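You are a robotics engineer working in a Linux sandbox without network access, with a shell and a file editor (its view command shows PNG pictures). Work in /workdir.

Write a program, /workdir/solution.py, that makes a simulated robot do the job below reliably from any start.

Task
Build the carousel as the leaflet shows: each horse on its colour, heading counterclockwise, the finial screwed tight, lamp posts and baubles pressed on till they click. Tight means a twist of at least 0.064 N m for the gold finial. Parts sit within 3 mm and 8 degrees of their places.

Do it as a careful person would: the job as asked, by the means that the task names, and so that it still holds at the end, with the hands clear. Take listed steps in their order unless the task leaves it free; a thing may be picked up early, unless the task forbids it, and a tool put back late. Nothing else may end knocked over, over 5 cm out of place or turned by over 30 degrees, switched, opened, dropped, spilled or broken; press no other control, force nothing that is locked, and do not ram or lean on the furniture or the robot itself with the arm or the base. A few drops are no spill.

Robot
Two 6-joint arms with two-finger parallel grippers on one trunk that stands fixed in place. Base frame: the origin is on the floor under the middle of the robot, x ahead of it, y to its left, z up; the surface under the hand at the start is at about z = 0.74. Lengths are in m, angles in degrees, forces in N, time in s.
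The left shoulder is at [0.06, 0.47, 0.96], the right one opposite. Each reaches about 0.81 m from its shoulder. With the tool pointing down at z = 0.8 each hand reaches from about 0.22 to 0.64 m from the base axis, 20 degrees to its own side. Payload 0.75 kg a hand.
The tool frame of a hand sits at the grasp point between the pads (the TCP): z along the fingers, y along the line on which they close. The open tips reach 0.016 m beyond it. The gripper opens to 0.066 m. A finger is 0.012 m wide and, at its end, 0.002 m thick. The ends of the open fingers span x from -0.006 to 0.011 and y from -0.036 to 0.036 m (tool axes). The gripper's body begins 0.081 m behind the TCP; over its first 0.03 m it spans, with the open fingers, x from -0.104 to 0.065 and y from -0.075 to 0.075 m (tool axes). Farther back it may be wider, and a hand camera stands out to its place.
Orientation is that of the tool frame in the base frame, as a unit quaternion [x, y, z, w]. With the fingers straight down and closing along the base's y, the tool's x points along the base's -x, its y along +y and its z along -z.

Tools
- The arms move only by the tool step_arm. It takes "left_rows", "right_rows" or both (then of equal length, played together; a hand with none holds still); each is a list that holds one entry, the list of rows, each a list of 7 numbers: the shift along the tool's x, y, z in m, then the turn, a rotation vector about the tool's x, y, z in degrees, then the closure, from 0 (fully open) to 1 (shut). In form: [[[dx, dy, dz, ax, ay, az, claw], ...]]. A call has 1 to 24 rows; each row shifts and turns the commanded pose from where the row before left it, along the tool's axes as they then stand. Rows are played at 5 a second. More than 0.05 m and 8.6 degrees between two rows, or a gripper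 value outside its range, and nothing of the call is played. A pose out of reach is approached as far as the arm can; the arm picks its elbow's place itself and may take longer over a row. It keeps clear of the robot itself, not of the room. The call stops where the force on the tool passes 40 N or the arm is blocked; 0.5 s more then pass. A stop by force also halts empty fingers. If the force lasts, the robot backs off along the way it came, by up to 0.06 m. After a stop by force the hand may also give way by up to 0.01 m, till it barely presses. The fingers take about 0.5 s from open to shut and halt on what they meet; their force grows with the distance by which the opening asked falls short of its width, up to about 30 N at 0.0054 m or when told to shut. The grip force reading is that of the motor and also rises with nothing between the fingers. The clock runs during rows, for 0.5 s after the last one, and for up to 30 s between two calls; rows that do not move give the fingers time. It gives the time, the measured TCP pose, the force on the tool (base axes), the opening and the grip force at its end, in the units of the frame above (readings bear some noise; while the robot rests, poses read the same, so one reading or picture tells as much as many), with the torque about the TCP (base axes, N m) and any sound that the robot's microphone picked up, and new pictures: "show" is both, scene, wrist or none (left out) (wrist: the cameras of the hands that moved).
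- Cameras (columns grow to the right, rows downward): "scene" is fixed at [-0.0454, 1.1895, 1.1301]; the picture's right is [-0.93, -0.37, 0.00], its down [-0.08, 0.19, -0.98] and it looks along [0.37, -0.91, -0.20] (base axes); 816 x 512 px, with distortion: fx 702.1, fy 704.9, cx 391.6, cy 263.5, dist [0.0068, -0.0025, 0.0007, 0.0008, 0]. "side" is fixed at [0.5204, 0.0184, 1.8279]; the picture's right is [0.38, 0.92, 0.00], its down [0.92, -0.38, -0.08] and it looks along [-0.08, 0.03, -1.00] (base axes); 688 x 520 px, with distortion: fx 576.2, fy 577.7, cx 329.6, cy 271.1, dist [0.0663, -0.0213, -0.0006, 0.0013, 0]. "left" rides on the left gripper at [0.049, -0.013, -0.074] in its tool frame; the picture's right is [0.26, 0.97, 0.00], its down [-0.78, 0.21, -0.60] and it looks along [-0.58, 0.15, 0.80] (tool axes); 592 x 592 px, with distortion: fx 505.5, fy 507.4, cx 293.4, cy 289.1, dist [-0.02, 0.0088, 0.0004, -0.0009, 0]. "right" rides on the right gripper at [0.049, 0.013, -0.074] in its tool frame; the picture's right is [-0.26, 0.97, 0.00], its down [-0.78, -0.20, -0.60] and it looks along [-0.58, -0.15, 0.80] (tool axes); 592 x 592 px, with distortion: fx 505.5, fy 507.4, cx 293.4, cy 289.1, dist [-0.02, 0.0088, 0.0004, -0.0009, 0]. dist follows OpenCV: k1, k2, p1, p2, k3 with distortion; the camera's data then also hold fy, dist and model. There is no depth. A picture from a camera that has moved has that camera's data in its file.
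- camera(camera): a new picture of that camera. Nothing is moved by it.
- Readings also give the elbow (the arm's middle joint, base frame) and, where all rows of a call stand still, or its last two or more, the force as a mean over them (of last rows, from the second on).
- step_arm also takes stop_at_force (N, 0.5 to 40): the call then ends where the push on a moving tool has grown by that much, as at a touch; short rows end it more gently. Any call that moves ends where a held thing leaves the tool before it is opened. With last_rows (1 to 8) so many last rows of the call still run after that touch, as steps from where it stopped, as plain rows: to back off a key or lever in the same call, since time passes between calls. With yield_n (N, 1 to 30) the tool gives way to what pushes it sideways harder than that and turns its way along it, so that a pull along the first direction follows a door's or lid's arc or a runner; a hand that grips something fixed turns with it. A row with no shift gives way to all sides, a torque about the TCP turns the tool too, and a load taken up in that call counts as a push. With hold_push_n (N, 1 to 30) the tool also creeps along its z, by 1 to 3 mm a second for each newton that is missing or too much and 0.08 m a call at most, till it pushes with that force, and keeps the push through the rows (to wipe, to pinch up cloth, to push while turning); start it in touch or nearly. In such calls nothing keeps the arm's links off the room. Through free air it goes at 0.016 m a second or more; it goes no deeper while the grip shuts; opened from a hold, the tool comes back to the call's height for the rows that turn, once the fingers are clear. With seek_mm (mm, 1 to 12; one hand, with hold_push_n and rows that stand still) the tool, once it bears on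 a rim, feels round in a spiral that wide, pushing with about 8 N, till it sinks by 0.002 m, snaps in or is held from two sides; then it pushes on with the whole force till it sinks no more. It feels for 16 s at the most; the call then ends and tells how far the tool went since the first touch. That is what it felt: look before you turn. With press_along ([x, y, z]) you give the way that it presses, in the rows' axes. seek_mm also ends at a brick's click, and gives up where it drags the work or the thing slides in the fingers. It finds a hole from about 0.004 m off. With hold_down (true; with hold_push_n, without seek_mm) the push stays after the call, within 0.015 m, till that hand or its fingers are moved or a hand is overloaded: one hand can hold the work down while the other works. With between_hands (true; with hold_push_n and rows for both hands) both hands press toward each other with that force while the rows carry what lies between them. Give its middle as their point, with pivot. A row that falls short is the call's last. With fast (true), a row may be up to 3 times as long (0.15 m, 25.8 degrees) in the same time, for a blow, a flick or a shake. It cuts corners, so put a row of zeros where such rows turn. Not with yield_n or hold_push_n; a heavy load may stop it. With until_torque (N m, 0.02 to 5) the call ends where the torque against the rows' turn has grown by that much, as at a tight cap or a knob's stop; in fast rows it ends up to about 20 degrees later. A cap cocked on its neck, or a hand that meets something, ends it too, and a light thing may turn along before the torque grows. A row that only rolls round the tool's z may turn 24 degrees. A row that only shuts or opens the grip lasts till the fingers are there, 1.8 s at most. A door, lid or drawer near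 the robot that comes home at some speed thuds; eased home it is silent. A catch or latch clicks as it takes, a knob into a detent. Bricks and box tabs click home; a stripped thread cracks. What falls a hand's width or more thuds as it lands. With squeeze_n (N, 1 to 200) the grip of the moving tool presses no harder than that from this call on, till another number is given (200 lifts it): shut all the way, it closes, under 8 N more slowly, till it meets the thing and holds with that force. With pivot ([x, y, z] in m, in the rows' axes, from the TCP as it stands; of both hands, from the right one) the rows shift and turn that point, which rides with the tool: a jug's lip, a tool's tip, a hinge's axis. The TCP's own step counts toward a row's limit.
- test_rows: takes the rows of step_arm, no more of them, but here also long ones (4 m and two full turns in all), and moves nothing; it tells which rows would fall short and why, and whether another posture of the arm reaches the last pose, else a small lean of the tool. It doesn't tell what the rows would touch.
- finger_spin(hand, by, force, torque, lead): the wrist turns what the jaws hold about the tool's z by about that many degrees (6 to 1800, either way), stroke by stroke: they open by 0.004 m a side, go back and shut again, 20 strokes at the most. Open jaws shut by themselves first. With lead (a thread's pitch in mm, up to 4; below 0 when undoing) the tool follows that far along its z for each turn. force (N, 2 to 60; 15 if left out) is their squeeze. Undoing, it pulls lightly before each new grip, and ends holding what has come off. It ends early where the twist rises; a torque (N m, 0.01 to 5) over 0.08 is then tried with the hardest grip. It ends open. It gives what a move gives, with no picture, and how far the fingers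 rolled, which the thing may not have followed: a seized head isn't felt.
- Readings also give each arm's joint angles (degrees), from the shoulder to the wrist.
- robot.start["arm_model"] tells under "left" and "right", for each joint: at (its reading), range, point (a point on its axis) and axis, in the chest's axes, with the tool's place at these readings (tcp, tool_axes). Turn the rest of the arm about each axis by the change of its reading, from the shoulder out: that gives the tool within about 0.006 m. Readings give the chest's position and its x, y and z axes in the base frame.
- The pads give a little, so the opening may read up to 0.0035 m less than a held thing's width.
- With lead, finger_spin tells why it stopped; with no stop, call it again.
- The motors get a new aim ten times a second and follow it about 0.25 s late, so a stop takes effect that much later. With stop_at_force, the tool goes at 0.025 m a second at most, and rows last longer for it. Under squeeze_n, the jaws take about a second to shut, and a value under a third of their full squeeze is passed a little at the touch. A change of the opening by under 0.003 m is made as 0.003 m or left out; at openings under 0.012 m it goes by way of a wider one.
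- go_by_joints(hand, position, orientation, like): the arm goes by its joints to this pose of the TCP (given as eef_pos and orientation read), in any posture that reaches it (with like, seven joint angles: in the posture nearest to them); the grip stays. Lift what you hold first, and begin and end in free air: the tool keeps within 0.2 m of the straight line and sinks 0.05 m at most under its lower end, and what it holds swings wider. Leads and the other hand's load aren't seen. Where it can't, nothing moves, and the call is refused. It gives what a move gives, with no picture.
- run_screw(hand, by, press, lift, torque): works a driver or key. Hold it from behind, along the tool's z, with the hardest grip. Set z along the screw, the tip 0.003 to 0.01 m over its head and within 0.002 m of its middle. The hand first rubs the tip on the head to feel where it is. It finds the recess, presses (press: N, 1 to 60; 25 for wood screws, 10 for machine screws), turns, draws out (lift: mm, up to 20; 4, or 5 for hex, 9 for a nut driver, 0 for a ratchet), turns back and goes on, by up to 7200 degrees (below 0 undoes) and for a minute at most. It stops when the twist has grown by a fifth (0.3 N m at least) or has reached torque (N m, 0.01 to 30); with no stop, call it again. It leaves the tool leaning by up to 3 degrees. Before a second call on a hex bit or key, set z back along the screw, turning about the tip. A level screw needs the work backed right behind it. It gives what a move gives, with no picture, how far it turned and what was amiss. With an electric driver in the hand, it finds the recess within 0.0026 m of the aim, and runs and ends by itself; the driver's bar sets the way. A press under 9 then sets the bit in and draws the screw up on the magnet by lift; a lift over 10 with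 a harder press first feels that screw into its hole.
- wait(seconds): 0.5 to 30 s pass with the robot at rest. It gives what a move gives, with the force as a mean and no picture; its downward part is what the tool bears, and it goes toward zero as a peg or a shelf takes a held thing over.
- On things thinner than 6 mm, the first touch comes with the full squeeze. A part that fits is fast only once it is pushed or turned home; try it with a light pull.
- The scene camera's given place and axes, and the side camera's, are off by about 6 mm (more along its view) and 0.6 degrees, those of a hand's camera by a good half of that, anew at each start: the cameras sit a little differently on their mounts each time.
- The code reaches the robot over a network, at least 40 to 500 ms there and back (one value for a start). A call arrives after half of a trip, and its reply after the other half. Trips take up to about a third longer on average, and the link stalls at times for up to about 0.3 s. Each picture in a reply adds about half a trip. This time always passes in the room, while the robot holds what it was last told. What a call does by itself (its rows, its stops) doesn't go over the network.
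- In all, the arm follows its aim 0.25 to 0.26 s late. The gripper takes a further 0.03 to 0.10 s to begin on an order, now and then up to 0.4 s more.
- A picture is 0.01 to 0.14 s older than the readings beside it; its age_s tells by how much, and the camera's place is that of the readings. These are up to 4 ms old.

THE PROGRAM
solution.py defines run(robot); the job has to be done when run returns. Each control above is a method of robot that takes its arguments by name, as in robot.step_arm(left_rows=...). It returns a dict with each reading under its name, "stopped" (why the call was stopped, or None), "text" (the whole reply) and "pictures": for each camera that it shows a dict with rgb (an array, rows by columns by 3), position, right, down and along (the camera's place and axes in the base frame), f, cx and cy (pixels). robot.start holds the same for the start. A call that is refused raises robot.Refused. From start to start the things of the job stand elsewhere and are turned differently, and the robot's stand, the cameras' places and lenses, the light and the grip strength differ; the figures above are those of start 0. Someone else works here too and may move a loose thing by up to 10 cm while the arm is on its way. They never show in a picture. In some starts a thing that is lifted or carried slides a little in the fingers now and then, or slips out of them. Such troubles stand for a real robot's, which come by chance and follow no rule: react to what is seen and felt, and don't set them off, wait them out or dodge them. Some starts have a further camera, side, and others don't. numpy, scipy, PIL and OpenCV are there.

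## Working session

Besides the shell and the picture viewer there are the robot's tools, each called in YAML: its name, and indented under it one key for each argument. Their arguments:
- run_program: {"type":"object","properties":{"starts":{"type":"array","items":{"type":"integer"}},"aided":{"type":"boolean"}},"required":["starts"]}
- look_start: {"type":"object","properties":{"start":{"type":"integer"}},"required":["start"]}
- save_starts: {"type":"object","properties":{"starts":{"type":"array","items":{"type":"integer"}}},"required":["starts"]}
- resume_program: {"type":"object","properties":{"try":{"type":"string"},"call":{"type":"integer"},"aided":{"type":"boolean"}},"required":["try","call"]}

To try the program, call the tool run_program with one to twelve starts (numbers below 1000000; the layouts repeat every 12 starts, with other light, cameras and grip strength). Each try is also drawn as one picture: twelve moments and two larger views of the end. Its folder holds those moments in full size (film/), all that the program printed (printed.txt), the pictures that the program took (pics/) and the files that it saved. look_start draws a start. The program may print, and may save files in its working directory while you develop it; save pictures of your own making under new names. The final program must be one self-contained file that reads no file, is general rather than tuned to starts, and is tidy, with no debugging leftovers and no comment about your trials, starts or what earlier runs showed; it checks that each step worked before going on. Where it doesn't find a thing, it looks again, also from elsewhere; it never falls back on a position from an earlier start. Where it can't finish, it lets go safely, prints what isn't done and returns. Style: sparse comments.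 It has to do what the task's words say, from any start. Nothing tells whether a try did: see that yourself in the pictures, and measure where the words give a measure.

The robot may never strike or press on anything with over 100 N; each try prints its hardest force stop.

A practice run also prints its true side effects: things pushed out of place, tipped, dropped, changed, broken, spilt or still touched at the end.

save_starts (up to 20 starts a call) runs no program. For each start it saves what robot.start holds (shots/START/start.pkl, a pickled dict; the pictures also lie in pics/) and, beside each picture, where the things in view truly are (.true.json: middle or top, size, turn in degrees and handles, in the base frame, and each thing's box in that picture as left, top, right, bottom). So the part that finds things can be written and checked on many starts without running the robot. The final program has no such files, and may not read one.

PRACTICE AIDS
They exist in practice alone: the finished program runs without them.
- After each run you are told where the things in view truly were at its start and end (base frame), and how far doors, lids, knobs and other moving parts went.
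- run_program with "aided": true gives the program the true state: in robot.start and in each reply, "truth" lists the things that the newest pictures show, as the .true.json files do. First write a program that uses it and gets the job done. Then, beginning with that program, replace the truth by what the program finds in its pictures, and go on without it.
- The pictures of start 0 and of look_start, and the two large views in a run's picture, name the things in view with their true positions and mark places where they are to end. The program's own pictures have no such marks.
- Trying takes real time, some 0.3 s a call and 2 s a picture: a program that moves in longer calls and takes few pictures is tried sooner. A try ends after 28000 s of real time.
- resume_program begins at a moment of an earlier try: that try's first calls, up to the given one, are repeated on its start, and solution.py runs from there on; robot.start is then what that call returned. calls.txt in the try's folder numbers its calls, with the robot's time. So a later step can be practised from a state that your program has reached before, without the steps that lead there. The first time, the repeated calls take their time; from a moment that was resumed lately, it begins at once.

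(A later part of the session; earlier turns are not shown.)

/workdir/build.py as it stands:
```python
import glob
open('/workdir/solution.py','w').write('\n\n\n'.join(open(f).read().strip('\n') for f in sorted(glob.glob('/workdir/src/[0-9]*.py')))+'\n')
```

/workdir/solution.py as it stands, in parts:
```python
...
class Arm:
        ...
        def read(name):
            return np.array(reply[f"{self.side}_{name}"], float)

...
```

```bash
cd /workdir; cat /tmp/a.txt /tmp/b.txt | awk '$4=="met"{k=$2" "$3; if(!(k in m)||$5<m[k]){m[k]=$5;n[k]=$7}; c[k]++} END{for(k in m)print k,m[k],n[k],c[k]}'; cat /tmp/c.txt /tmp/d.txt | sort -k4 | head -5; python3 build.py; python3 - <<'E'
import ast,re
s=open('/workdir/solution.py').read(); t=ast.parse(s)
print(max(map(len,s.splitlines())),len(s.splitlines()))
names=[n.name for n in ast.walk(t) if isinstance(n,(ast.FunctionDef,ast.ClassDef))]+[x.id for n in t.body if isinstance(n,ast.Assign) for tt in n.targets for x in ast.walk(tt) if isinstance(x,ast.Name)]
print([n for n in names if len(re.findall(r'\b'+n+r'\b',s))<2])
E
grep -n "open(\|truth\|pickle" solution.py; python3 -c "import solution"; cp solution.py solution_048.py; cat src/60_deck.py; sed -n 1,60p src/70_bench.py
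```

```text
lower 1 0.51 66 6
lower 2 0.60 106 24
deck 1 0.63 202 37
deck 2 0.45 216 120
upper 1 0.00 0 6
upper 2 0.40 33 24
234 1 q 0.53 []
230 1 q 0.54 []
240 1 q 0.54 []
231 2 q 0.55 [0.14 0.16]
231 1 q 0.55 []
127 2639
[]

# ---------------------------------------------------------------- finding the deck

def deck_pattern(yaw, step):
    """Weights for the colours of the deck's top as seen from above, turned by yaw."""
    xy = np.moveaxis(np.mgrid[-26:27, -26:27], 0, -1).reshape(-1, 2) * step
    eye = np.array([0, 0, 2.0])
    colour = cast(eye, unit(np.c_[xy, 0 * xy[:, 0]] - eye), [(DECK, turn(Z, yaw))])[1].reshape(53, 53)
    top = (colour >= 0) & (colour != HOLE)
    return {c: np.float32((colour == c) / (colour == c).sum() - (c != WOOD) * 2 * (top & (colour != c)) / top.sum())
            for c in (WOOD, PURPLE, TEAL, PINK)}


def spot_deck(view, span, yaws, step=3 * MM):
    """Where the deck's colours fit best, as a pose, or None."""
    half = round(span / step) + 26
    xy = np.moveaxis(np.mgrid[-half:half + 1, -half:half + 1], 0, -1) * step
    pixels = view.project(np.dstack([xy, 0 * xy[..., 0]]))
    maps = {c: np.float32(view.share(pixels, c) * view.holds(pixels)) for c in (WOOD, PURPLE, TEAL, PINK)}
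    best, pose = 1.7, None
    for yaw in yaws:
        score = sum(cv2.matchTemplate(maps[c], weights, cv2.TM_CCORR) for c, weights in deck_pattern(yaw, step).items())
        if score.max() > best:
            i, j = np.unravel_index(score.argmax(), score.shape)
            best, pose = score.max(), shift(*xy[i + 26, j + 26]) @ turn(Z, yaw)
    return pose


def sight_deck(view, guess, others=()):
    """The camera's pose as measured against the deck and the stiffness of that measurement, or None."""
    stiffness = np.diag(np.repeat([1 / 0.02, 1 / (4 * DEG)], 3) ** 2)
    pose, met, count, firmness = fit_shape(DECK, guess, [view], lambda p: (stiffness, gap(p, guess)), others,
                                           reaches=(14, 10, 7, 5, 3, 2, 2))
    if met < 0.55 or met * count < 40:
        return None
    camera = inv(pose) @ view.pose
    lever = np.eye(6)
    lever[:3, 3:] = -np.cross(camera[:3, 3] - DECK.middle, np.eye(3))
    return camera, lever.T @ (firmness - 0.9 * stiffness) @ lever

# ---------------------------------------------------------------- the bench as the robot knows it

WORK_AREA = (np.abs(SEARCH_AREA[..., :2] - (-0.06, 0)) < (0.27, 0.56)).all(2)
SWEEPS = ([(0.13, 0.02), (0.1, 0.17), (0.1, 0.34), (-0.04, 0.42), (-0.19, 0.36), (-0.03, 0.22), (-0.19, 0.15), (-0.17, -0.02)],
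          [(0.12, 0.09), (0.12, 0.26), (0.04, 0.46), (-0.13, 0.48), (-0.25, 0.3), (-0.11, 0.28), (-0.1, 0.1), (-0.26, 0.05)])
DECK_IN_PLACE = DECK, DECK_POSE
RESTING_SPREAD = 6, 6, 1.5, 2, 2, 15
BERTH = shift(*combos((-3, 3), (-3, 3)) * MM)


def set_deck(pose):
    DECK_POSE[:] = pose
    SEARCH_AREA[..., 2] = ground(SEARCH_AREA)


class Part:
    """One of the things to be fitted; its pose is the last one known."""

    def __init__(self, kind):
        self.kind, self.shape, self.pose, self.state, self.moves = kind, kind.shape, None, MISSING, 0

    @property
    def middle(self):
        return apply(self.pose, [self.shape.middle])[0]


class Bench:
    """Both arms, the parts and the fixed things around them."""

    def __init__(self, robot):
        set_deck(np.eye(4))
        self.robot, self.deck_lost = robot, False
        self.arms = [Arm(robot, side) for side in ("left", "right")]
        self.parts = [Part(kind) for kind in SEARCH_ORDER for _ in range(4 if kind in (POST, BAUBLE) else 1)]
        self.clutter = np.zeros_like(WORK_AREA)
        self.scenery = np.float32(np.maximum(0.06, TABLE_Z + 1.9 * (FLOOR_PLAN[..., 0] - 0.15)))

    def those(self, state, *kinds):
        return [part for part in self.parts if part.state == state and (not kinds or part.kind in kinds)]

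    def things(self, *without):
        """The (shape, pose) pairs of the deck and of the parts that lie about or are fitted."""
        return [DECK_IN_PLACE] + [(p.shape, p.pose) for p in self.those(LOOSE) + self.those(FITTED) if p not in without]

    def around(self, point):
        return [part for part in self.those(LOOSE) if norm(part.middle - point) < part.shape.radius + 5 * MM]

    def terrain(self, *without):
        """The height map without these parts. Standing horses tip at a touch and get a wider berth."""
        berths = [(horse.shape, offset @ horse.pose) for horse in self.those(LOOSE, *HORSES) + self.those(FITTED, *HORSES)
                  if horse not in without and horse.pose[2, 2] > 0.9 for offset in BERTH]
        return Terrain(self.scenery, self.things(*without) + berths)

    def other(self, arm):
        return self.arms[arm is self.arms[0]]

    def nearer(self, point):
        return min(self.arms, key=lambda arm: norm(arm.base[:2, 3] - point[:2]))
```

run_program:
  starts: [264,265,266,267,268,269,270,271,272,273,274,275]

```text
start 264: the program ran to its end; ended at 1784 s after 1101 calls; force stops 0; side effects: none; picture: runs/048_start264/film.png
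truly, at the start (base frame, m): pink horse middle [0.371, -0.019, 0.784], turned 127.0 degrees; teal horse middle [0.383, 0.048, 0.784], turned -172.0 degrees; purple horse middle [0.53, -0.045, 0.789], turned -90.0 degrees; white horse middle [0.31, -0.138, 0.784], turned 173.0 degrees; lower column middle [0.474, -0.33, 0.765], turned -93.0 degrees; upper column middle [0.53, -0.195, 0.797], turned -90.0 degrees; striped canopy middle [0.39, 0.314, 0.772], turned -11.0 degrees; lamp post middle [0.653, -0.068, 0.753], turned -6.0 degrees; lamp post middle [0.578, -0.094, 0.759], turned -20.0 degrees; lamp post middle [0.605, 0.199, 0.759], turned -74.0 degrees; lamp post middle [0.578, -0.155, 0.759], turned 57.0 degrees; gold finial middle [0.404, 0.19, 0.752], turned 78.0 degrees; purple bauble middle [0.572, 0.396, 0.76], turned 142.0 degrees; purple bauble middle [0.627, 0.343, 0.763], turned -90.0 degrees; purple bauble middle [0.629, 0.073, 0.76], turned -143.0 degrees; purple bauble middle [0.666, 0.113, 0.748], turned -91.0 degrees
truly, at the end (base frame, m): pink horse middle [0.477, 0.095, 0.824], turned -90.0 degrees; teal horse middle [0.53, 0.052, 0.824], turned 0.0 degrees; purple horse middle [0.573, 0.104, 0.824], turned 89.0 degrees; white horse middle [0.521, 0.148, 0.824], turned -180.0 degrees; lower column middle [0.525, 0.1, 0.805], turned 180.0 degrees; upper column middle [0.525, 0.099, 0.872], turned 0.0 degrees; striped canopy middle [0.525, 0.099, 0.893], turned 90.0 degrees; lamp post middle [0.478, 0.053, 0.813], turned -145.0 degrees; lamp post middle [0.478, 0.147, 0.813], turned -169.0 degrees; lamp post middle [0.572, 0.053, 0.813], turned 145.0 degrees; lamp post middle [0.572, 0.147, 0.813], turned 93.0 degrees; gold finial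 middle [0.525, 0.099, 0.933], turned -35.0 degrees; purple bauble middle [0.579, 0.1, 0.902], turned 70.0 degrees; purple bauble middle [0.471, 0.099, 0.902], turned -137.0 degrees; purple bauble middle [0.525, 0.153, 0.902], turned 55.0 degrees; purple bauble middle [0.526, 0.045, 0.902], turned -167.0 degrees
The carousel is built.

start 265: the program ran to its end; ended at 2210 s after 1172 calls; force stops 0; side effects: none; picture: runs/048_start265/film.png
truly, at the start (base frame, m): pink horse middle [0.318, -0.239, 0.784], turned -108.0 degrees; teal horse middle [0.355, -0.107, 0.784], turned 8.0 degrees; purple horse middle [0.53, -0.245, 0.789], turned -90.0 degrees; white horse middle [0.325, -0.159, 0.784], turned -109.0 degrees; lower column middle [0.462, -0.452, 0.765], turned -54.0 degrees; upper column middle [0.355, -0.412, 0.757], turned -67.0 degrees; striped canopy middle [0.427, 0.092, 0.775], turned 3.0 degrees; lamp post middle [0.629, -0.318, 0.759], turned -18.0 degrees; lamp post middle [0.676, -0.306, 0.747], turned 38.0 degrees; lamp post middle [0.642, -0.192, 0.759], turned 58.0 degrees; lamp post middle [0.606, -0.402, 0.759], turned -65.0 degrees; gold finial middle [0.498, 0.212, 0.764], turned -125.0 degrees; purple bauble middle [0.565, 0.167, 0.76], turned 21.0 degrees; purple bauble middle [0.629, 0.172, 0.76], turned 72.0 degrees; purple bauble middle [0.638, -0.081, 0.76], turned -20.0 degrees; purple bauble middle [0.602, 0.09, 0.76], turned -58.0 degrees
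truly, at the end (base frame, m): pink horse middle [0.477, -0.103, 0.824], turned -90.0 degrees; teal horse middle [0.53, -0.147, 0.824], turned 0.0 degrees; purple horse middle [0.574, -0.095, 0.824], turned 89.0 degrees; white horse middle [0.522, -0.051, 0.824], turned 180.0 degrees; lower column middle [0.526, -0.1, 0.805], turned 180.0 degrees; upper column middle [0.526, -0.1, 0.872], turned 89.0 degrees; striped canopy middle [0.526, -0.099, 0.893], turned 2.0 degrees; lamp post middle [0.573, -0.052, 0.813], turned -174.0 degrees; lamp post middle [0.479, -0.146, 0.813], turned -70.0 degrees; lamp post middle [0.479, -0.052, 0.813], turned 99.0 degrees; lamp post middle [0.573, -0.146, 0.813], turned -78.0 degrees; gold finial middle [0.526, -0.1, 0.933], turned 1.0 degrees; purple bauble middle [0.528, -0.153, 0.902], turned 160.0 degrees; purple bauble middle [0.472, -0.101, 0.902], turned 102.0 degrees; purple bauble middle [0.524, -0.045, 0.902], turned 130.0 degrees; purple bauble middle [0.58, -0.098, 0.902], turned -85.0 degrees
Trouble: the teal horse is not where it was.
The carousel is built.

start 266: the program ran to its end; ended at 1954 s after 1195 calls; force stops 0; side effects: none; picture: runs/048_start266/film.png
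truly, at the start (base frame, m): pink horse middle [0.345, -0.15, 0.784], turned 109.0 degrees; teal horse middle [0.322, -0.049, 0.784], turned -11.0 degrees; purple horse middle [0.358, 0.06, 0.784], turned 22.0 degrees; white horse middle [0.38, 0.003, 0.784], turned -103.0 degrees; lower column middle [0.37, -0.184, 0.757], turned 96.0 degrees; upper column middle [0.53, -0.195, 0.797], turned -90.0 degrees; striped canopy middle [0.51, 0.28, 0.775], turned -90.0 degrees; lamp post middle [0.644, 0.205, 0.759], turned -1.0 degrees; lamp post middle [0.62, -0.033, 0.759], turned -63.0 degrees; lamp post middle [0.558, -0.124, 0.759], turned 64.0 degrees; lamp post middle [0.655, -0.138, 0.753], turned -15.0 degrees; gold finial middle [0.389, 0.24, 0.752], turned -166.0 degrees; purple bauble middle [0.6, 0.386, 0.76], turned -147.0 degrees; purple bauble middle [0.627, 0.343, 0.763], turned -90.0 degrees; purple bauble middle [0.649, 0.311, 0.76], turned -89.0 degrees; purple bauble middle [0.627, 0.239, 0.763], turned -90.0 degrees
truly, at the end (base frame, m): pink horse middle [0.477, 0.096, 0.824], turned -91.0 degrees; teal horse middle [0.53, 0.051, 0.824], turned -1.0 degrees; purple horse middle [0.573, 0.104, 0.824], turned 90.0 degrees; white horse middle [0.521, 0.147, 0.824], turned 180.0 degrees; lower column middle [0.525, 0.1, 0.805], turned 180.0 degrees; upper column middle [0.525, 0.1, 0.872], turned 0.0 degrees; striped canopy middle [0.525, 0.1, 0.893], turned 89.0 degrees; lamp post middle [0.572, 0.052, 0.813], turned 110.0 degrees; lamp post middle [0.478, 0.147, 0.813], turned -93.0 degrees; lamp post middle [0.572, 0.146, 0.813], turned -131.0 degrees; lamp post middle [0.478, 0.053, 0.813], turned 122.0 degrees; gold finial middle [0.525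, 0.1, 0.933], turned 83.0 degrees; purple bauble middle [0.579, 0.098, 0.902], turned 87.0 degrees; purple bauble middle [0.524, 0.046, 0.902], turned -143.0 degrees; purple bauble middle [0.526, 0.154, 0.902], turned 65.0 degrees; purple bauble middle [0.471, 0.101, 0.902], turned -66.0 degrees
Trouble: the lower column is not where it was.
The carousel is built.

start 267: the program ran to its end; ended at 2450 s after 1315 calls; force stops 0; side effects: none; picture: runs/048_start267/film.png
truly, at the start (base frame, m): pink horse middle [0.465, -0.33, 0.789], turned -90.0 degrees; teal horse middle [0.367, -0.179, 0.784], turned -165.0 degrees; purple horse middle [0.357, -0.128, 0.784], turned -171.0 degrees; white horse middle [0.53, -0.33, 0.789], turned -90.0 degrees; lower column middle [0.448, -0.455, 0.765], turned 107.0 degrees; upper column middle [0.329, -0.313, 0.792], turned -138.0 degrees; striped canopy middle [0.468, 0.081, 0.775], turned 105.0 degrees; lamp post middle [0.664, -0.267, 0.747], turned -12.0 degrees; lamp post middle [0.636, -0.108, 0.759], turned 29.0 degrees; lamp post middle [0.642, -0.144, 0.757], turned 25.0 degrees; lamp post middle [0.653, -0.39, 0.755], turned -14.0 degrees; gold finial middle [0.536, 0.221, 0.764], turned -2.0 degrees; purple bauble middle [0.569, 0.195, 0.76], turned -167.0 degrees; purple bauble middle [0.627, 0.184, 0.76], turned -134.0 degrees; purple bauble middle [0.593, 0.114, 0.76], turned -75.0 degrees; purple bauble middle [0.59, -0.201, 0.76], turned -106.0 degrees
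truly, at the end (base frame, m): pink horse middle [0.477, -0.104, 0.824], turned -91.0 degrees; teal horse middle [0.53, -0.148, 0.824], turned 0.0 degrees; purple horse middle [0.574, -0.095, 0.824], turned 89.0 degrees; white horse middle [0.521, -0.052, 0.824], turned 180.0 degrees; lower column middle [0.526, -0.1, 0.805], turned -91.0 degrees; upper column middle [0.526, -0.1, 0.872], turned 88.0 degrees; striped canopy middle [0.526, -0.1, 0.893], turned 90.0 degrees; lamp post middle [0.479, -0.053, 0.813], turned -130.0 degrees; lamp post middle [0.478, -0.147, 0.813], turned -104.0 degrees; lamp post middle [0.572, -0.147, 0.813], turned -7.0 degrees; lamp post middle [0.573, -0.053, 0.813], turned -174.0 degrees; gold finial middle [0.526, -0.1, 0.933], turned 58.0 degrees; purple bauble middle [0.526, -0.046, 0.902], turned 170.0 degrees; purple bauble middle [0.472, -0.1, 0.902], turned 69.0 degrees; purple bauble middle [0.526, -0.154, 0.902], turned -79.0 degrees; purple bauble middle [0.58, -0.1, 0.902], turned -107.0 degrees
Trouble: the lamp post is not where it was.
Trouble: the pink horse is not where it was.
The carousel is built.

start 268: the program ran to its end; ended at 2026 s after 1209 calls; force stops 0; side effects: none; picture: runs/048_start268/film.png
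truly, at the start (base frame, m): pink horse middle [0.403, -0.268, 0.784], turned 68.0 degrees; teal horse middle [0.465, -0.145, 0.789], turned -90.0 degrees; purple horse middle [0.53, -0.145, 0.789], turned -90.0 degrees; white horse middle [0.53, -0.23, 0.789], turned -90.0 degrees; lower column middle [0.329, -0.373, 0.765], turned -146.0 degrees; upper column middle [0.341, -0.063, 0.792], turned 151.0 degrees; striped canopy middle [0.51, 0.18, 0.775], turned -90.0 degrees; lamp post middle [0.656, -0.185, 0.753], turned -60.0 degrees; lamp post middle [0.625, -0.068, 0.759], turned -22.0 degrees; lamp post middle [0.64, -0.222, 0.759], turned -74.0 degrees; lamp post middle [0.615, -0.302, 0.759], turned -3.0 degrees; gold finial middle [0.475, 0.308, 0.764], turned -32.0 degrees; purple bauble middle [0.611, 0.281, 0.76], turned 17.0 degrees; purple bauble middle [0.564, 0.297, 0.76], turned 66.0 degrees; purple bauble middle [0.682, 0.232, 0.748], turned 82.0 degrees; purple bauble middle [0.637, 0.094, 0.76], turned -37.0 degrees
truly, at the end (base frame, m): pink horse middle [0.476, -0.005, 0.824], turned -90.0 degrees; teal horse middle [0.529, -0.048, 0.824], turned 0.0 degrees; purple horse middle [0.572, 0.004, 0.824], turned 90.0 degrees; white horse middle [0.52, 0.048, 0.824], turned 180.0 degrees; lower column middle [0.525, 0.0, 0.805], turned 92.0 degrees; upper column middle [0.525, 0.0, 0.872], turned 94.0 degrees; striped canopy middle [0.525, 0.0, 0.893], turned -178.0 degrees; lamp post middle [0.477, -0.047, 0.813], turned -121.0 degrees; lamp post middle [0.478, 0.047, 0.813], turned 171.0 degrees; lamp post middle [0.571, -0.047, 0.813], turned -174.0 degrees; lamp post middle [0.572, 0.047, 0.813], turned 87.0 degrees; gold finial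 middle [0.525, 0.0, 0.933], turned 52.0 degrees; purple bauble middle [0.579, 0.002, 0.902], turned 103.0 degrees; purple bauble middle [0.471, -0.002, 0.902], turned 153.0 degrees; purple bauble middle [0.527, -0.054, 0.902], turned -80.0 degrees; purple bauble middle [0.676, -0.053, 0.748], turned -177.0 degrees
Trouble: the bauble is not in its place.
Trouble: no hand gets at the bauble.
Trouble: no hand gets at the bauble.
Trouble: no hand gets at the bauble.
Trouble: no hand gets at the bauble.
Trouble: no hand gets at the bauble.
Trouble: no hand gets at the bauble.
Trouble: no hand gets at the bauble.
Trouble: no hand gets at the bauble.
Trouble: no hand gets at the bauble.
Trouble: no hand gets at the bauble.
Trouble: no hand gets at the bauble.
Trouble: no hand gets at the bauble.
Giving up: no hand gets at the bauble. Not done: bauble.

start 269: the program ran to its end; ended at 2833 s after 1427 calls; force stops 0; side effects: none; picture: runs/048_start269/film.png
truly, at the start (base frame, m): pink horse middle [0.465, -0.23, 0.789], turned -90.0 degrees; teal horse middle [0.357, 0.0, 0.784], turned 0.0 degrees; purple horse middle [0.402, -0.081, 0.784], turned -87.0 degrees; white horse middle [0.53, -0.23, 0.789], turned -90.0 degrees; lower column middle [0.414, -0.408, 0.765], turned 160.0 degrees; upper column middle [0.342, -0.184, 0.757], turned 81.0 degrees; striped canopy middle [0.422, 0.226, 0.775], turned 16.0 degrees; lamp post middle [0.566, -0.174, 0.759], turned 9.0 degrees; lamp post middle [0.662, -0.084, 0.747], turned 0.0 degrees; lamp post middle [0.667, -0.178, 0.747], turned -28.0 degrees; lamp post middle [0.59, -0.267, 0.759], turned -14.0 degrees; gold finial middle [0.511, 0.344, 0.749], turned -162.0 degrees;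 purple bauble middle [0.601, 0.297, 0.76], turned 120.0 degrees; purple bauble middle [0.626, 0.233, 0.76], turned -10.0 degrees; purple bauble middle [0.631, 0.013, 0.76], turned -102.0 degrees; purple bauble middle [0.671, 0.133, 0.748], turned 112.0 degrees
truly, at the end (base frame, m): pink horse middle [0.478, -0.003, 0.824], turned -90.0 degrees; teal horse middle [0.53, -0.047, 0.824], turned -1.0 degrees; purple horse middle [0.573, 0.005, 0.824], turned 89.0 degrees; white horse middle [0.522, 0.049, 0.824], turned 179.0 degrees; lower column middle [0.525, 0.001, 0.805], turned -90.0 degrees; upper column middle [0.525, 0.001, 0.872], turned -90.0 degrees; striped canopy middle [0.525, 0.001, 0.893], turned 91.0 degrees; lamp post middle [0.479, 0.048, 0.813], turned -98.0 degrees; lamp post middle [0.478, -0.046, 0.813], turned 148.0 degrees; lamp post middle [0.573, 0.047, 0.813], turned -173.0 degrees; lamp post middle [0.572, -0.047, 0.813], turned -133.0 degrees; gold finial middle [0.525, 0.001, 0.933], turned 1.0 degrees; purple bauble middle [0.579, 0.002, 0.902], turned 88.0 degrees; purple bauble middle [0.526, -0.053, 0.902], turned 156.0 degrees; purple bauble middle [0.471, 0.0, 0.902], turned 127.0 degrees; purple bauble middle [0.524, 0.055, 0.902], turned 58.0 degrees
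Trouble: the bauble slipped out of the hand.
Trouble: the left hand falls short.
Trouble: the left hand falls short.
Trouble: the purple horse is not where it was.
Trouble: the purple horse slipped out of the hand.
Trouble: the teal horse is not where it was.
Trouble: the left hand falls short.
The carousel is built.

start 270: the program ran to its end; ended at 2232 s after 1201 calls; force stops 0; side effects: none; picture: runs/048_start270/film.png
truly, at the start (base frame, m): pink horse middle [0.357, -0.256, 0.784], turned -129.0 degrees; teal horse middle [0.353, -0.022, 0.784], turned 3.0 degrees; purple horse middle [0.405, -0.149, 0.784], turned -46.0 degrees; white horse middle [0.343, -0.086, 0.784], turned -165.0 degrees; lower column middle [0.451, -0.403, 0.765], turned 129.0 degrees; upper column middle [0.53, -0.295, 0.797], turned -90.0 degrees; striped canopy middle [0.396, 0.218, 0.772], turned -94.0 degrees; lamp post middle [0.644, 0.066, 0.759], turned -47.0 degrees; lamp post middle [0.592, -0.216, 0.759], turned -76.0 degrees; lamp post middle [0.559, -0.217, 0.759], turned -43.0 degrees; lamp post middle [0.635, -0.3, 0.759], turned -29.0 degrees; gold finial middle [0.509, 0.359, 0.752], turned -173.0 degrees; purple bauble middle [0.627, 0.295, 0.763], turned -90.0 degrees; purple bauble middle [0.591, 0.278, 0.76], turned -4.0 degrees; purple bauble middle [0.662, 0.105, 0.748], turned 35.0 degrees; purple bauble middle [0.623, -0.149, 0.76], turned 114.0 degrees
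truly, at the end (base frame, m): pink horse middle [0.477, -0.004, 0.824], turned -91.0 degrees; teal horse middle [0.53, -0.048, 0.824], turned 0.0 degrees; purple horse middle [0.573, 0.005, 0.824], turned 90.0 degrees; white horse middle [0.521, 0.048, 0.824], turned 179.0 degrees; lower column middle [0.525, 0.0, 0.805], turned -91.0 degrees; upper column middle [0.525, 0.0, 0.872], turned -3.0 degrees; striped canopy middle [0.525, 0.001, 0.893], turned 0.0 degrees; lamp post middle [0.572, 0.047, 0.813], turned 171.0 degrees; lamp post middle [0.478, 0.047, 0.813], turned -170.0 degrees; lamp post middle [0.572, -0.047, 0.813], turned -133.0 degrees; lamp post middle [0.478, -0.047, 0.813], turned 156.0 degrees; gold finial middle [0.525, 0.0, 0.933], turned -12.0 degrees; purple bauble middle [0.579, 0.001, 0.902], turned 157.0 degrees; purple bauble middle [0.471, 0.001, 0.902], turned 90.0 degrees; purple bauble middle [0.525, 0.055, 0.902], turned 29.0 degrees; purple bauble middle [0.525, -0.053, 0.902], turned -113.0 degrees
Trouble: the left hand falls short.
The carousel is built.

start 271: the program ran to its end; ended at 1706 s after 1072 calls; force stops 0; side effects: none; picture: runs/048_start271/film.png
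truly, at the start (base frame, m): pink horse middle [0.411, -0.026, 0.784], turned 45.0 degrees; teal horse middle [0.412, 0.04, 0.784], turned 43.0 degrees; purple horse middle [0.406, -0.172, 0.784], turned -7.0 degrees; white horse middle [0.403, -0.133, 0.784], turned -170.0 degrees; lower column middle [0.47, -0.279, 0.765], turned 88.0 degrees; upper column middle [0.53, -0.195, 0.797], turned -90.0 degrees; striped canopy middle [0.447, 0.307, 0.775], turned 107.0 degrees; lamp post middle [0.601, -0.048, 0.759], turned -144.0 degrees; lamp post middle [0.565, -0.089, 0.759], turned -65.0 degrees; lamp post middle [0.622, -0.085, 0.759], turned -26.0 degrees; lamp post middle [0.634, -0.186, 0.759], turned 68.0 degrees; gold finial middle [0.552, 0.473, 0.749], turned 177.0 degrees; purple bauble middle [0.598, 0.362, 0.76], turned -37.0 degrees; purple bauble middle [0.583, 0.398, 0.76], turned -165.0 degrees; purple bauble middle [0.637, -0.044, 0.76], turned 77.0 degrees; purple bauble middle [0.571, 0.288, 0.76], turned -107.0 degrees
truly, at the end (base frame, m): pink horse middle [0.477, 0.096, 0.824], turned -90.0 degrees; teal horse middle [0.53, 0.052, 0.824], turned 0.0 degrees; purple horse middle [0.573, 0.104, 0.824], turned 89.0 degrees; white horse middle [0.521, 0.148, 0.824], turned 180.0 degrees; lower column middle [0.525, 0.1, 0.805], turned -1.0 degrees; upper column middle [0.525, 0.1, 0.872], turned -2.0 degrees; striped canopy middle [0.525, 0.1, 0.893], turned -90.0 degrees; lamp post middle [0.478, 0.053, 0.813], turned -141.0 degrees; lamp post middle [0.572, 0.147, 0.813], turned 95.0 degrees; lamp post middle [0.572, 0.053, 0.813], turned -119.0 degrees; lamp post middle [0.478, 0.147, 0.813], turned -138.0 degrees; gold finial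 middle [0.525, 0.1, 0.933], turned -110.0 degrees; purple bauble middle [0.579, 0.1, 0.902], turned 86.0 degrees; purple bauble middle [0.471, 0.1, 0.902], turned 111.0 degrees; purple bauble middle [0.525, 0.154, 0.902], turned 24.0 degrees; purple bauble middle [0.526, 0.046, 0.902], turned 180.0 degrees
Trouble: the lower column is not where it was.
Trouble: the lower column does not sit well.
The carousel is built.

start 272: the program ran to its end; ended at 1960 s after 1218 calls; force stops 0; side effects: none; picture: runs/048_start272/film.png
truly, at the start (base frame, m): pink horse middle [0.333, -0.226, 0.784], turned 164.0 degrees; teal horse middle [0.346, -0.063, 0.784], turned -31.0 degrees; purple horse middle [0.292, -0.125, 0.784], turned 37.0 degrees; white horse middle [0.53, -0.23, 0.789], turned -90.0 degrees; lower column middle [0.401, -0.328, 0.765], turned 119.0 degrees; upper column middle [0.53, -0.295, 0.797], turned -90.0 degrees; striped canopy middle [0.51, 0.18, 0.775], turned -90.0 degrees; lamp post middle [0.557, -0.162, 0.759], turned 9.0 degrees; lamp post middle [0.663, -0.085, 0.753], turned 29.0 degrees; lamp post middle [0.635, -0.199, 0.759], turned 4.0 degrees; lamp post middle [0.573, -0.277, 0.759], turned 59.0 degrees; gold finial middle [0.51, 0.295, 0.769], turned -90.0 degrees; purple bauble middle [0.593, 0.289, 0.76], turned 138.0 degrees; purple bauble middle [0.659, 0.24, 0.751], turned 18.0 degrees; purple bauble middle [0.662, 0.075, 0.748], turned 81.0 degrees; purple bauble middle [0.575, -0.11, 0.76], turned 162.0 degrees
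truly, at the end (base frame, m): pink horse middle [0.478, -0.004, 0.824], turned -90.0 degrees; teal horse middle [0.53, -0.048, 0.824], turned -1.0 degrees; purple horse middle [0.574, 0.004, 0.824], turned 90.0 degrees; white horse middle [0.521, 0.048, 0.824], turned 180.0 degrees; lower column middle [0.526, 0.0, 0.805], turned -91.0 degrees; upper column middle [0.526, 0.0, 0.872], turned -2.0 degrees; striped canopy middle [0.525, 0.0, 0.893], turned -180.0 degrees; lamp post middle [0.573, 0.047, 0.813], turned -175.0 degrees; lamp post middle [0.479, 0.047, 0.813], turned -99.0 degrees; lamp post middle [0.478, -0.047, 0.813], turned 168.0 degrees; lamp post middle [0.572, -0.047, 0.813], turned -135.0 degrees; gold finial middle [0.526, 0.0, 0.933], turned 176.0 degrees; purple bauble middle [0.526, -0.054, 0.902], turned 161.0 degrees; purple bauble middle [0.525, 0.054, 0.902], turned 33.0 degrees; purple bauble middle [0.471, 0.0, 0.902], turned 125.0 degrees; purple bauble middle [0.579, 0.0, 0.902], turned 99.0 degrees
Trouble: the teal horse does not sit well.
The carousel is built.

start 273: the program ran to its end; ended at 1854 s after 1191 calls; force stops 0; side effects: none; picture: runs/048_start273/film.png
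truly, at the start (base frame, m): pink horse middle [0.386, -0.015, 0.784], turned 70.0 degrees; teal horse middle [0.465, -0.145, 0.789], turned -90.0 degrees; purple horse middle [0.342, -0.16, 0.784], turned 114.0 degrees; white horse middle [0.53, -0.23, 0.789], turned -90.0 degrees; lower column middle [0.431, -0.381, 0.757], turned -5.0 degrees; upper column middle [0.53, -0.295, 0.797], turned -90.0 degrees; striped canopy middle [0.406, 0.203, 0.773], turned 93.0 degrees; lamp post middle [0.577, 0.113, 0.759], turned 35.0 degrees; lamp post middle [0.555, -0.183, 0.759], turned 83.0 degrees; lamp post middle [0.651, -0.153, 0.755], turned 6.0 degrees; lamp post middle [0.558, -0.255, 0.759], turned -55.0 degrees; gold finial middle [0.41, 0.088, 0.749], turned 105.0 degrees; purple bauble middle [0.584, 0.232, 0.76], turned -172.0 degrees; purple bauble middle [0.634, 0.276, 0.76], turned -100.0 degrees; purple bauble middle [0.642, 0.027, 0.76], turned -60.0 degrees; purple bauble middle [0.585, -0.125, 0.76], turned 156.0 degrees
truly, at the end (base frame, m): pink horse middle [0.478, -0.004, 0.824], turned -90.0 degrees; teal horse middle [0.529, -0.048, 0.824], turned 0.0 degrees; purple horse middle [0.574, 0.004, 0.824], turned 90.0 degrees; white horse middle [0.521, 0.048, 0.824], turned 180.0 degrees; lower column middle [0.526, 0.0, 0.805], turned 90.0 degrees; upper column middle [0.526, 0.0, 0.872], turned -2.0 degrees; striped canopy middle [0.526, 0.0, 0.893], turned -179.0 degrees; lamp post middle [0.572, -0.047, 0.813], turned -153.0 degrees; lamp post middle [0.479, 0.047, 0.813], turned 17.0 degrees; lamp post middle [0.573, 0.047, 0.813], turned -123.0 degrees; lamp post middle [0.478, -0.047, 0.813], turned 142.0 degrees; gold finial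 middle [0.526, 0.0, 0.933], turned 75.0 degrees; purple bauble middle [0.525, 0.054, 0.902], turned 86.0 degrees; purple bauble middle [0.472, 0.0, 0.902], turned 80.0 degrees; purple bauble middle [0.58, 0.001, 0.902], turned 1.0 degrees; purple bauble middle [0.526, -0.054, 0.902], turned -85.0 degrees
The carousel is built.

start 274: the program ran to its end; ended at 2128 s after 1140 calls; force stops 0; side effects: none; picture: runs/048_start274/film.png
truly, at the start (base frame, m): pink horse middle [0.465, -0.33, 0.789], turned -90.0 degrees; teal horse middle [0.353, -0.358, 0.784], turned -132.0 degrees; purple horse middle [0.53, -0.245, 0.789], turned -90.0 degrees; white horse middle [0.409, -0.142, 0.784], turned -89.0 degrees; lower column middle [0.335, -0.426, 0.765], turned 145.0 degrees; upper column middle [0.33, -0.144, 0.792], turned -158.0 degrees; striped canopy middle [0.51, 0.08, 0.775], turned -90.0 degrees; lamp post middle [0.645, -0.139, 0.759], turned -38.0 degrees; lamp post middle [0.635, -0.051, 0.759], turned 67.0 degrees; lamp post middle [0.597, -0.205, 0.759], turned -11.0 degrees; lamp post middle [0.625, -0.373, 0.759], turned -20.0 degrees; gold finial middle [0.462, 0.202, 0.764], turned 78.0 degrees; purple bauble middle [0.598, 0.19, 0.76], turned -122.0 degrees; purple bauble middle [0.612, 0.152, 0.76], turned -23.0 degrees; purple bauble middle [0.677, 0.144, 0.748], turned -25.0 degrees; purple bauble middle [0.674, -0.213, 0.748], turned 178.0 degrees
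truly, at the end (base frame, m): pink horse middle [0.478, -0.104, 0.824], turned -91.0 degrees; teal horse middle [0.529, -0.148, 0.824], turned 0.0 degrees; purple horse middle [0.573, -0.096, 0.824], turned 90.0 degrees; white horse middle [0.521, -0.052, 0.824], turned 180.0 degrees; lower column middle [0.526, -0.1, 0.805], turned 0.0 degrees; upper column middle [0.526, -0.101, 0.872], turned 0.0 degrees; striped canopy middle [0.526, -0.1, 0.893], turned -88.0 degrees; lamp post middle [0.573, -0.053, 0.813], turned -171.0 degrees; lamp post middle [0.478, -0.147, 0.813], turned -31.0 degrees; lamp post middle [0.479, -0.053, 0.813], turned 176.0 degrees; lamp post middle [0.572, -0.147, 0.813], turned -99.0 degrees; gold finial middle [0.526, -0.1, 0.933], turned 54.0 degrees; purple bauble middle [0.524, -0.046, 0.902], turned 97.0 degrees; purple bauble middle [0.527, -0.154, 0.902], turned 95.0 degrees; purple bauble middle [0.472, -0.102, 0.902], turned -4.0 degrees; purple bauble middle [0.58, -0.099, 0.902], turned 120.0 degrees
Trouble: the left hand falls short.
Trouble: the left hand falls short.
Trouble: the left hand falls short.
The carousel is built.

start 275: the program ran to its end; ended at 2026 s after 1225 calls; force stops 0; side effects: none; picture: runs/048_start275/film.png
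truly, at the start (base frame, m): pink horse middle [0.465, -0.33, 0.789], turned -90.0 degrees; teal horse middle [0.405, -0.218, 0.784], turned -37.0 degrees; purple horse middle [0.365, -0.373, 0.784], turned -63.0 degrees; white horse middle [0.53, -0.33, 0.789], turned -90.0 degrees; lower column middle [0.472, -0.478, 0.765], turned -68.0 degrees; upper column middle [0.338, -0.098, 0.757], turned -109.0 degrees; striped canopy middle [0.51, 0.08, 0.775], turned -90.0 degrees; lamp post middle [0.571, -0.21, 0.759], turned -52.0 degrees; lamp post middle [0.569, -0.243, 0.759], turned 79.0 degrees; lamp post middle [0.612, -0.221, 0.759], turned 12.0 degrees; lamp post middle [0.608, -0.394, 0.759], turned -60.0 degrees; gold finial middle [0.547, 0.258, 0.757], turned 91.0 degrees; purple bauble middle [0.606, 0.209, 0.76], turned -130.0 degrees; purple bauble middle [0.612, 0.151, 0.76], turned -35.0 degrees; purple bauble middle [0.639, -0.063, 0.76], turned -92.0 degrees; purple bauble middle [0.641, -0.14, 0.76], turned 56.0 degrees
truly, at the end (base frame, m): pink horse middle [0.479, -0.104, 0.824], turned -89.0 degrees; teal horse middle [0.531, -0.148, 0.824], turned 0.0 degrees; purple horse middle [0.575, -0.095, 0.824], turned 90.0 degrees; white horse middle [0.523, -0.051, 0.824], turned -180.0 degrees; lower column middle [0.527, -0.1, 0.805], turned -180.0 degrees; upper column middle [0.526, -0.1, 0.872], turned 90.0 degrees; striped canopy middle [0.526, -0.1, 0.893], turned -179.0 degrees; lamp post middle [0.574, -0.147, 0.813], turned 160.0 degrees; lamp post middle [0.574, -0.053, 0.813], turned 107.0 degrees; lamp post middle [0.48, -0.147, 0.813], turned -136.0 degrees; lamp post middle [0.48, -0.053, 0.813], turned 176.0 degrees;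 gold finial middle [0.526, -0.1, 0.933], turned -5.0 degrees; purple bauble middle [0.58, -0.099, 0.902], turned -135.0 degrees; purple bauble middle [0.472, -0.1, 0.902], turned 144.0 degrees; purple bauble middle [0.526, -0.046, 0.902], turned 175.0 degrees; purple bauble middle [0.527, -0.154, 0.902], turned 146.0 degrees
Trouble: the purple horse does not sit well.
The carousel is built.
```

```bash
cd /workdir; cmp solution.py solution_048.py && echo same; ls runs/048_start268 runs/048_start268/pics | head -20; ls runs/048_start268/pics | tail -30; tail -75 runs/048_start268/calls.txt | cut -c1-220; cat dev/sheet.py
```

```text
same
runs/048_start268:
calls.txt
film
film.png
pics
printed.txt
solution.py

runs/048_start268/pics:
000_left.json
000_left.png
000_right.json
000_right.png
000_scene.json
000_scene.png
000_side.json
000_side.png
003_left.json
003_left.png
006_left.json
886_right.json
886_right.png
894_right.json
894_right.png
902_right.json
902_right.png
911_right.json
911_right.png
919_right.json
919_right.png
927_right.json
927_right.png
935_right.json
935_right.png
943_right.json
943_right.png
951_right.json
951_right.png
960_right.json
960_right.png
968_right.json
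968_right.png
976_right.json
976_right.png
983_right.json
983_right.png
990_right.json
990_right.png
997_right.json
997_right.png
1112 1893.1 s go_by_joints
1113 1894.4 s step_arm
1114 1896.5 s go_by_joints
1115 1897.4 s step_arm
1116 1899.0 s step_arm
1117 1901.3 s step_arm
1118 1903.6 s step_arm
1119 1905.5 s step_arm
1120 1906.8 s step_arm
1121 1907.7 s step_arm
1122 1909.8 s go_by_joints
1123 1911.5 s go_by_joints
1124 1912.5 s go_by_joints
1125 1913.6 s step_arm
1126 1915.8 s go_by_joints
1127 1916.6 s step_arm
1128 1919.0 s go_by_joints
1129 1920.0 s go_by_joints
1130 1920.9 s step_arm
1131 1923.8 s step_arm
1132 1926.1 s step_arm
1133 1928.4 s step_arm
1134 1930.7 s step_arm
1135 1931.8 s step_arm
1136 1934.0 s step_arm
1137 1935.1 s step_arm
1138 1936.0 s step_arm
1139 1937.3 s step_arm
1140 1938.4 s step_arm
1141 1940.9 s go_by_joints
1142 1942.0 s step_arm
1143 1942.9 s step_arm
1144 1944.4 s step_arm
1145 1945.8 s step_arm
1146 1947.8 s step_arm
1147 1949.0 s step_arm
1148 1951.1 s go_by_joints
1149 1953.2 s go_by_joints
1150 1954.0 s step_arm
1151 1955.9 s step_arm
1152 1958.2 s step_arm
1153 1960.5 s step_arm
1154 1962.4 s step_arm
1155 1963.5 s step_arm
1156 1964.4 s step_arm
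1157 1967.6 s go_by_joints
1158 1970.0 s go_by_joints
1159 1971.1 s step_arm
1160 1976.7 s go_by_joints
1161 1978.5 s go_by_joints
1162 1979.4 s step_arm
1163 1989.5 s go_by_joints
1164 1991.2 s go_by_joints
1165 1992.5 s go_by_joints
1166 1993.4 s step_arm
1167 1996.4 s step_arm
1168 1998.7 s step_arm
1169 2000.9 s step_arm
1170 2003.2 s step_arm
1171 2004.3 s step_arm
1172 2006.6 s step_arm
1173 2007.8 s step_arm
1174 2008.7 s step_arm
1175 2009.9 s step_arm
1176 2011.0 s step_arm
1177 2013.9 s go_by_joints
1178 2015.0 s step_arm
1179 2016.1 s step_arm
1180 2017.2 s step_arm
1181 2018.3 s step_arm
1182 2019.2 s step_arm
1183 2020.7 s step_arm
1184 2022.2 s step_arm
1185 2023.3 s step_arm
1186 2026.0 s go_by_joints
import sys,glob,os,cv2,numpy as np
def sheet(run,lo,hi,cols=5,size=296,out='/workdir/v/m.png'):
    fs=[f for f in glob.glob(f'/workdir/runs/{run}/pics/*.png') if lo<=int(os.path.basename(f).split('_')[0])<=hi]
    fs.sort(key=lambda f:int(os.path.basename(f).split('_')[0]))
    ims=[]
    for f in fs:
        im=cv2.resize(cv2.imread(f),(size,size),interpolation=cv2.INTER_AREA)
        cv2.putText(im,os.path.basename(f)[:-4],(4,16),0,0.55,(0,255,0),2); ims.append(im)
    while len(ims)%cols: ims.append(ims[0]*0)
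    cv2.imwrite(out,np.vstack([np.hstack(ims[i:i+cols]) for i in range(0,len(ims),cols)]))
if __name__=='__main__':
    sheet(sys.argv[1],*map(int,sys.argv[2:]))
```

View /workdir/runs/048_start268/film.png

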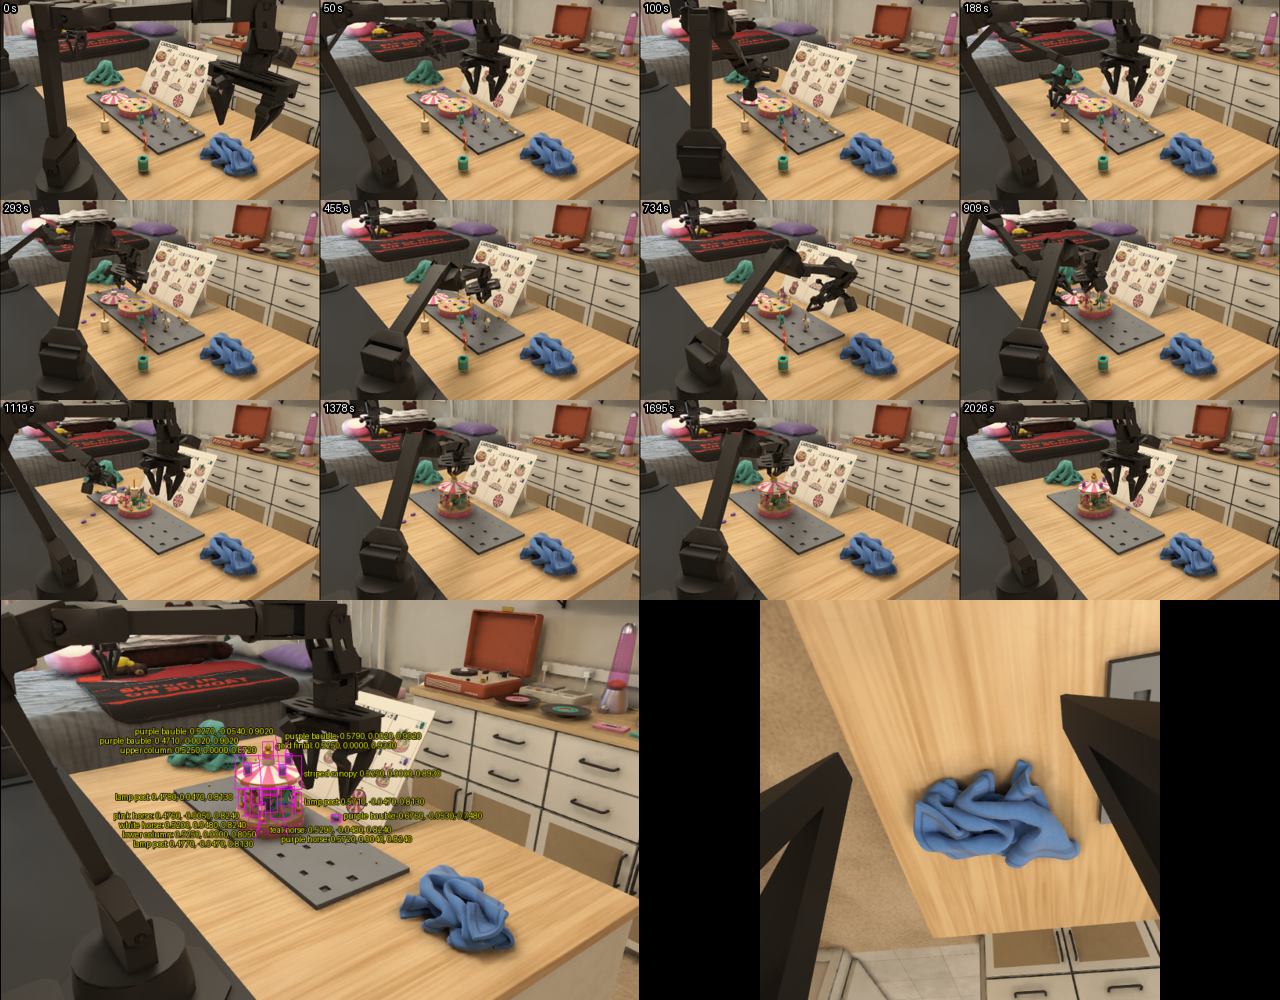

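```bash
cd /workdir; rm -f v/m.png; ls runs/048_start268/pics/*.png | sed 's/.*\///' | sort -n | tail -42 | tr '\n' ' '; python3 dev/sheet.py 048_start268 1000 1300 7 240
```

```text
983_right.png 990_right.png 997_right.png 1004_right.png 1012_right.png 1019_right.png 1026_right.png 1033_right.png 1040_right.png 1047_right.png 1054_right.png 1061_right.png 1068_right.png 1075_right.png 1083_right.png 1095_left.png 1101_left.png 1107_right.png 1109_right.png 1115_right.png 1118_right.png 1124_right.png 1138_left.png 1144_left.png 1154_right.png 1157_right.png 1170_right.png 1183_right.png 1186_right.png 1193_right.png 1197_right.png 1200_right.png 1204_left.png 1210_left.png 1217_right.png 1220_right.png 1228_right.png 1240_left.png 1246_left.png 1252_right.png 1257_right.png 1265_right.png 
```

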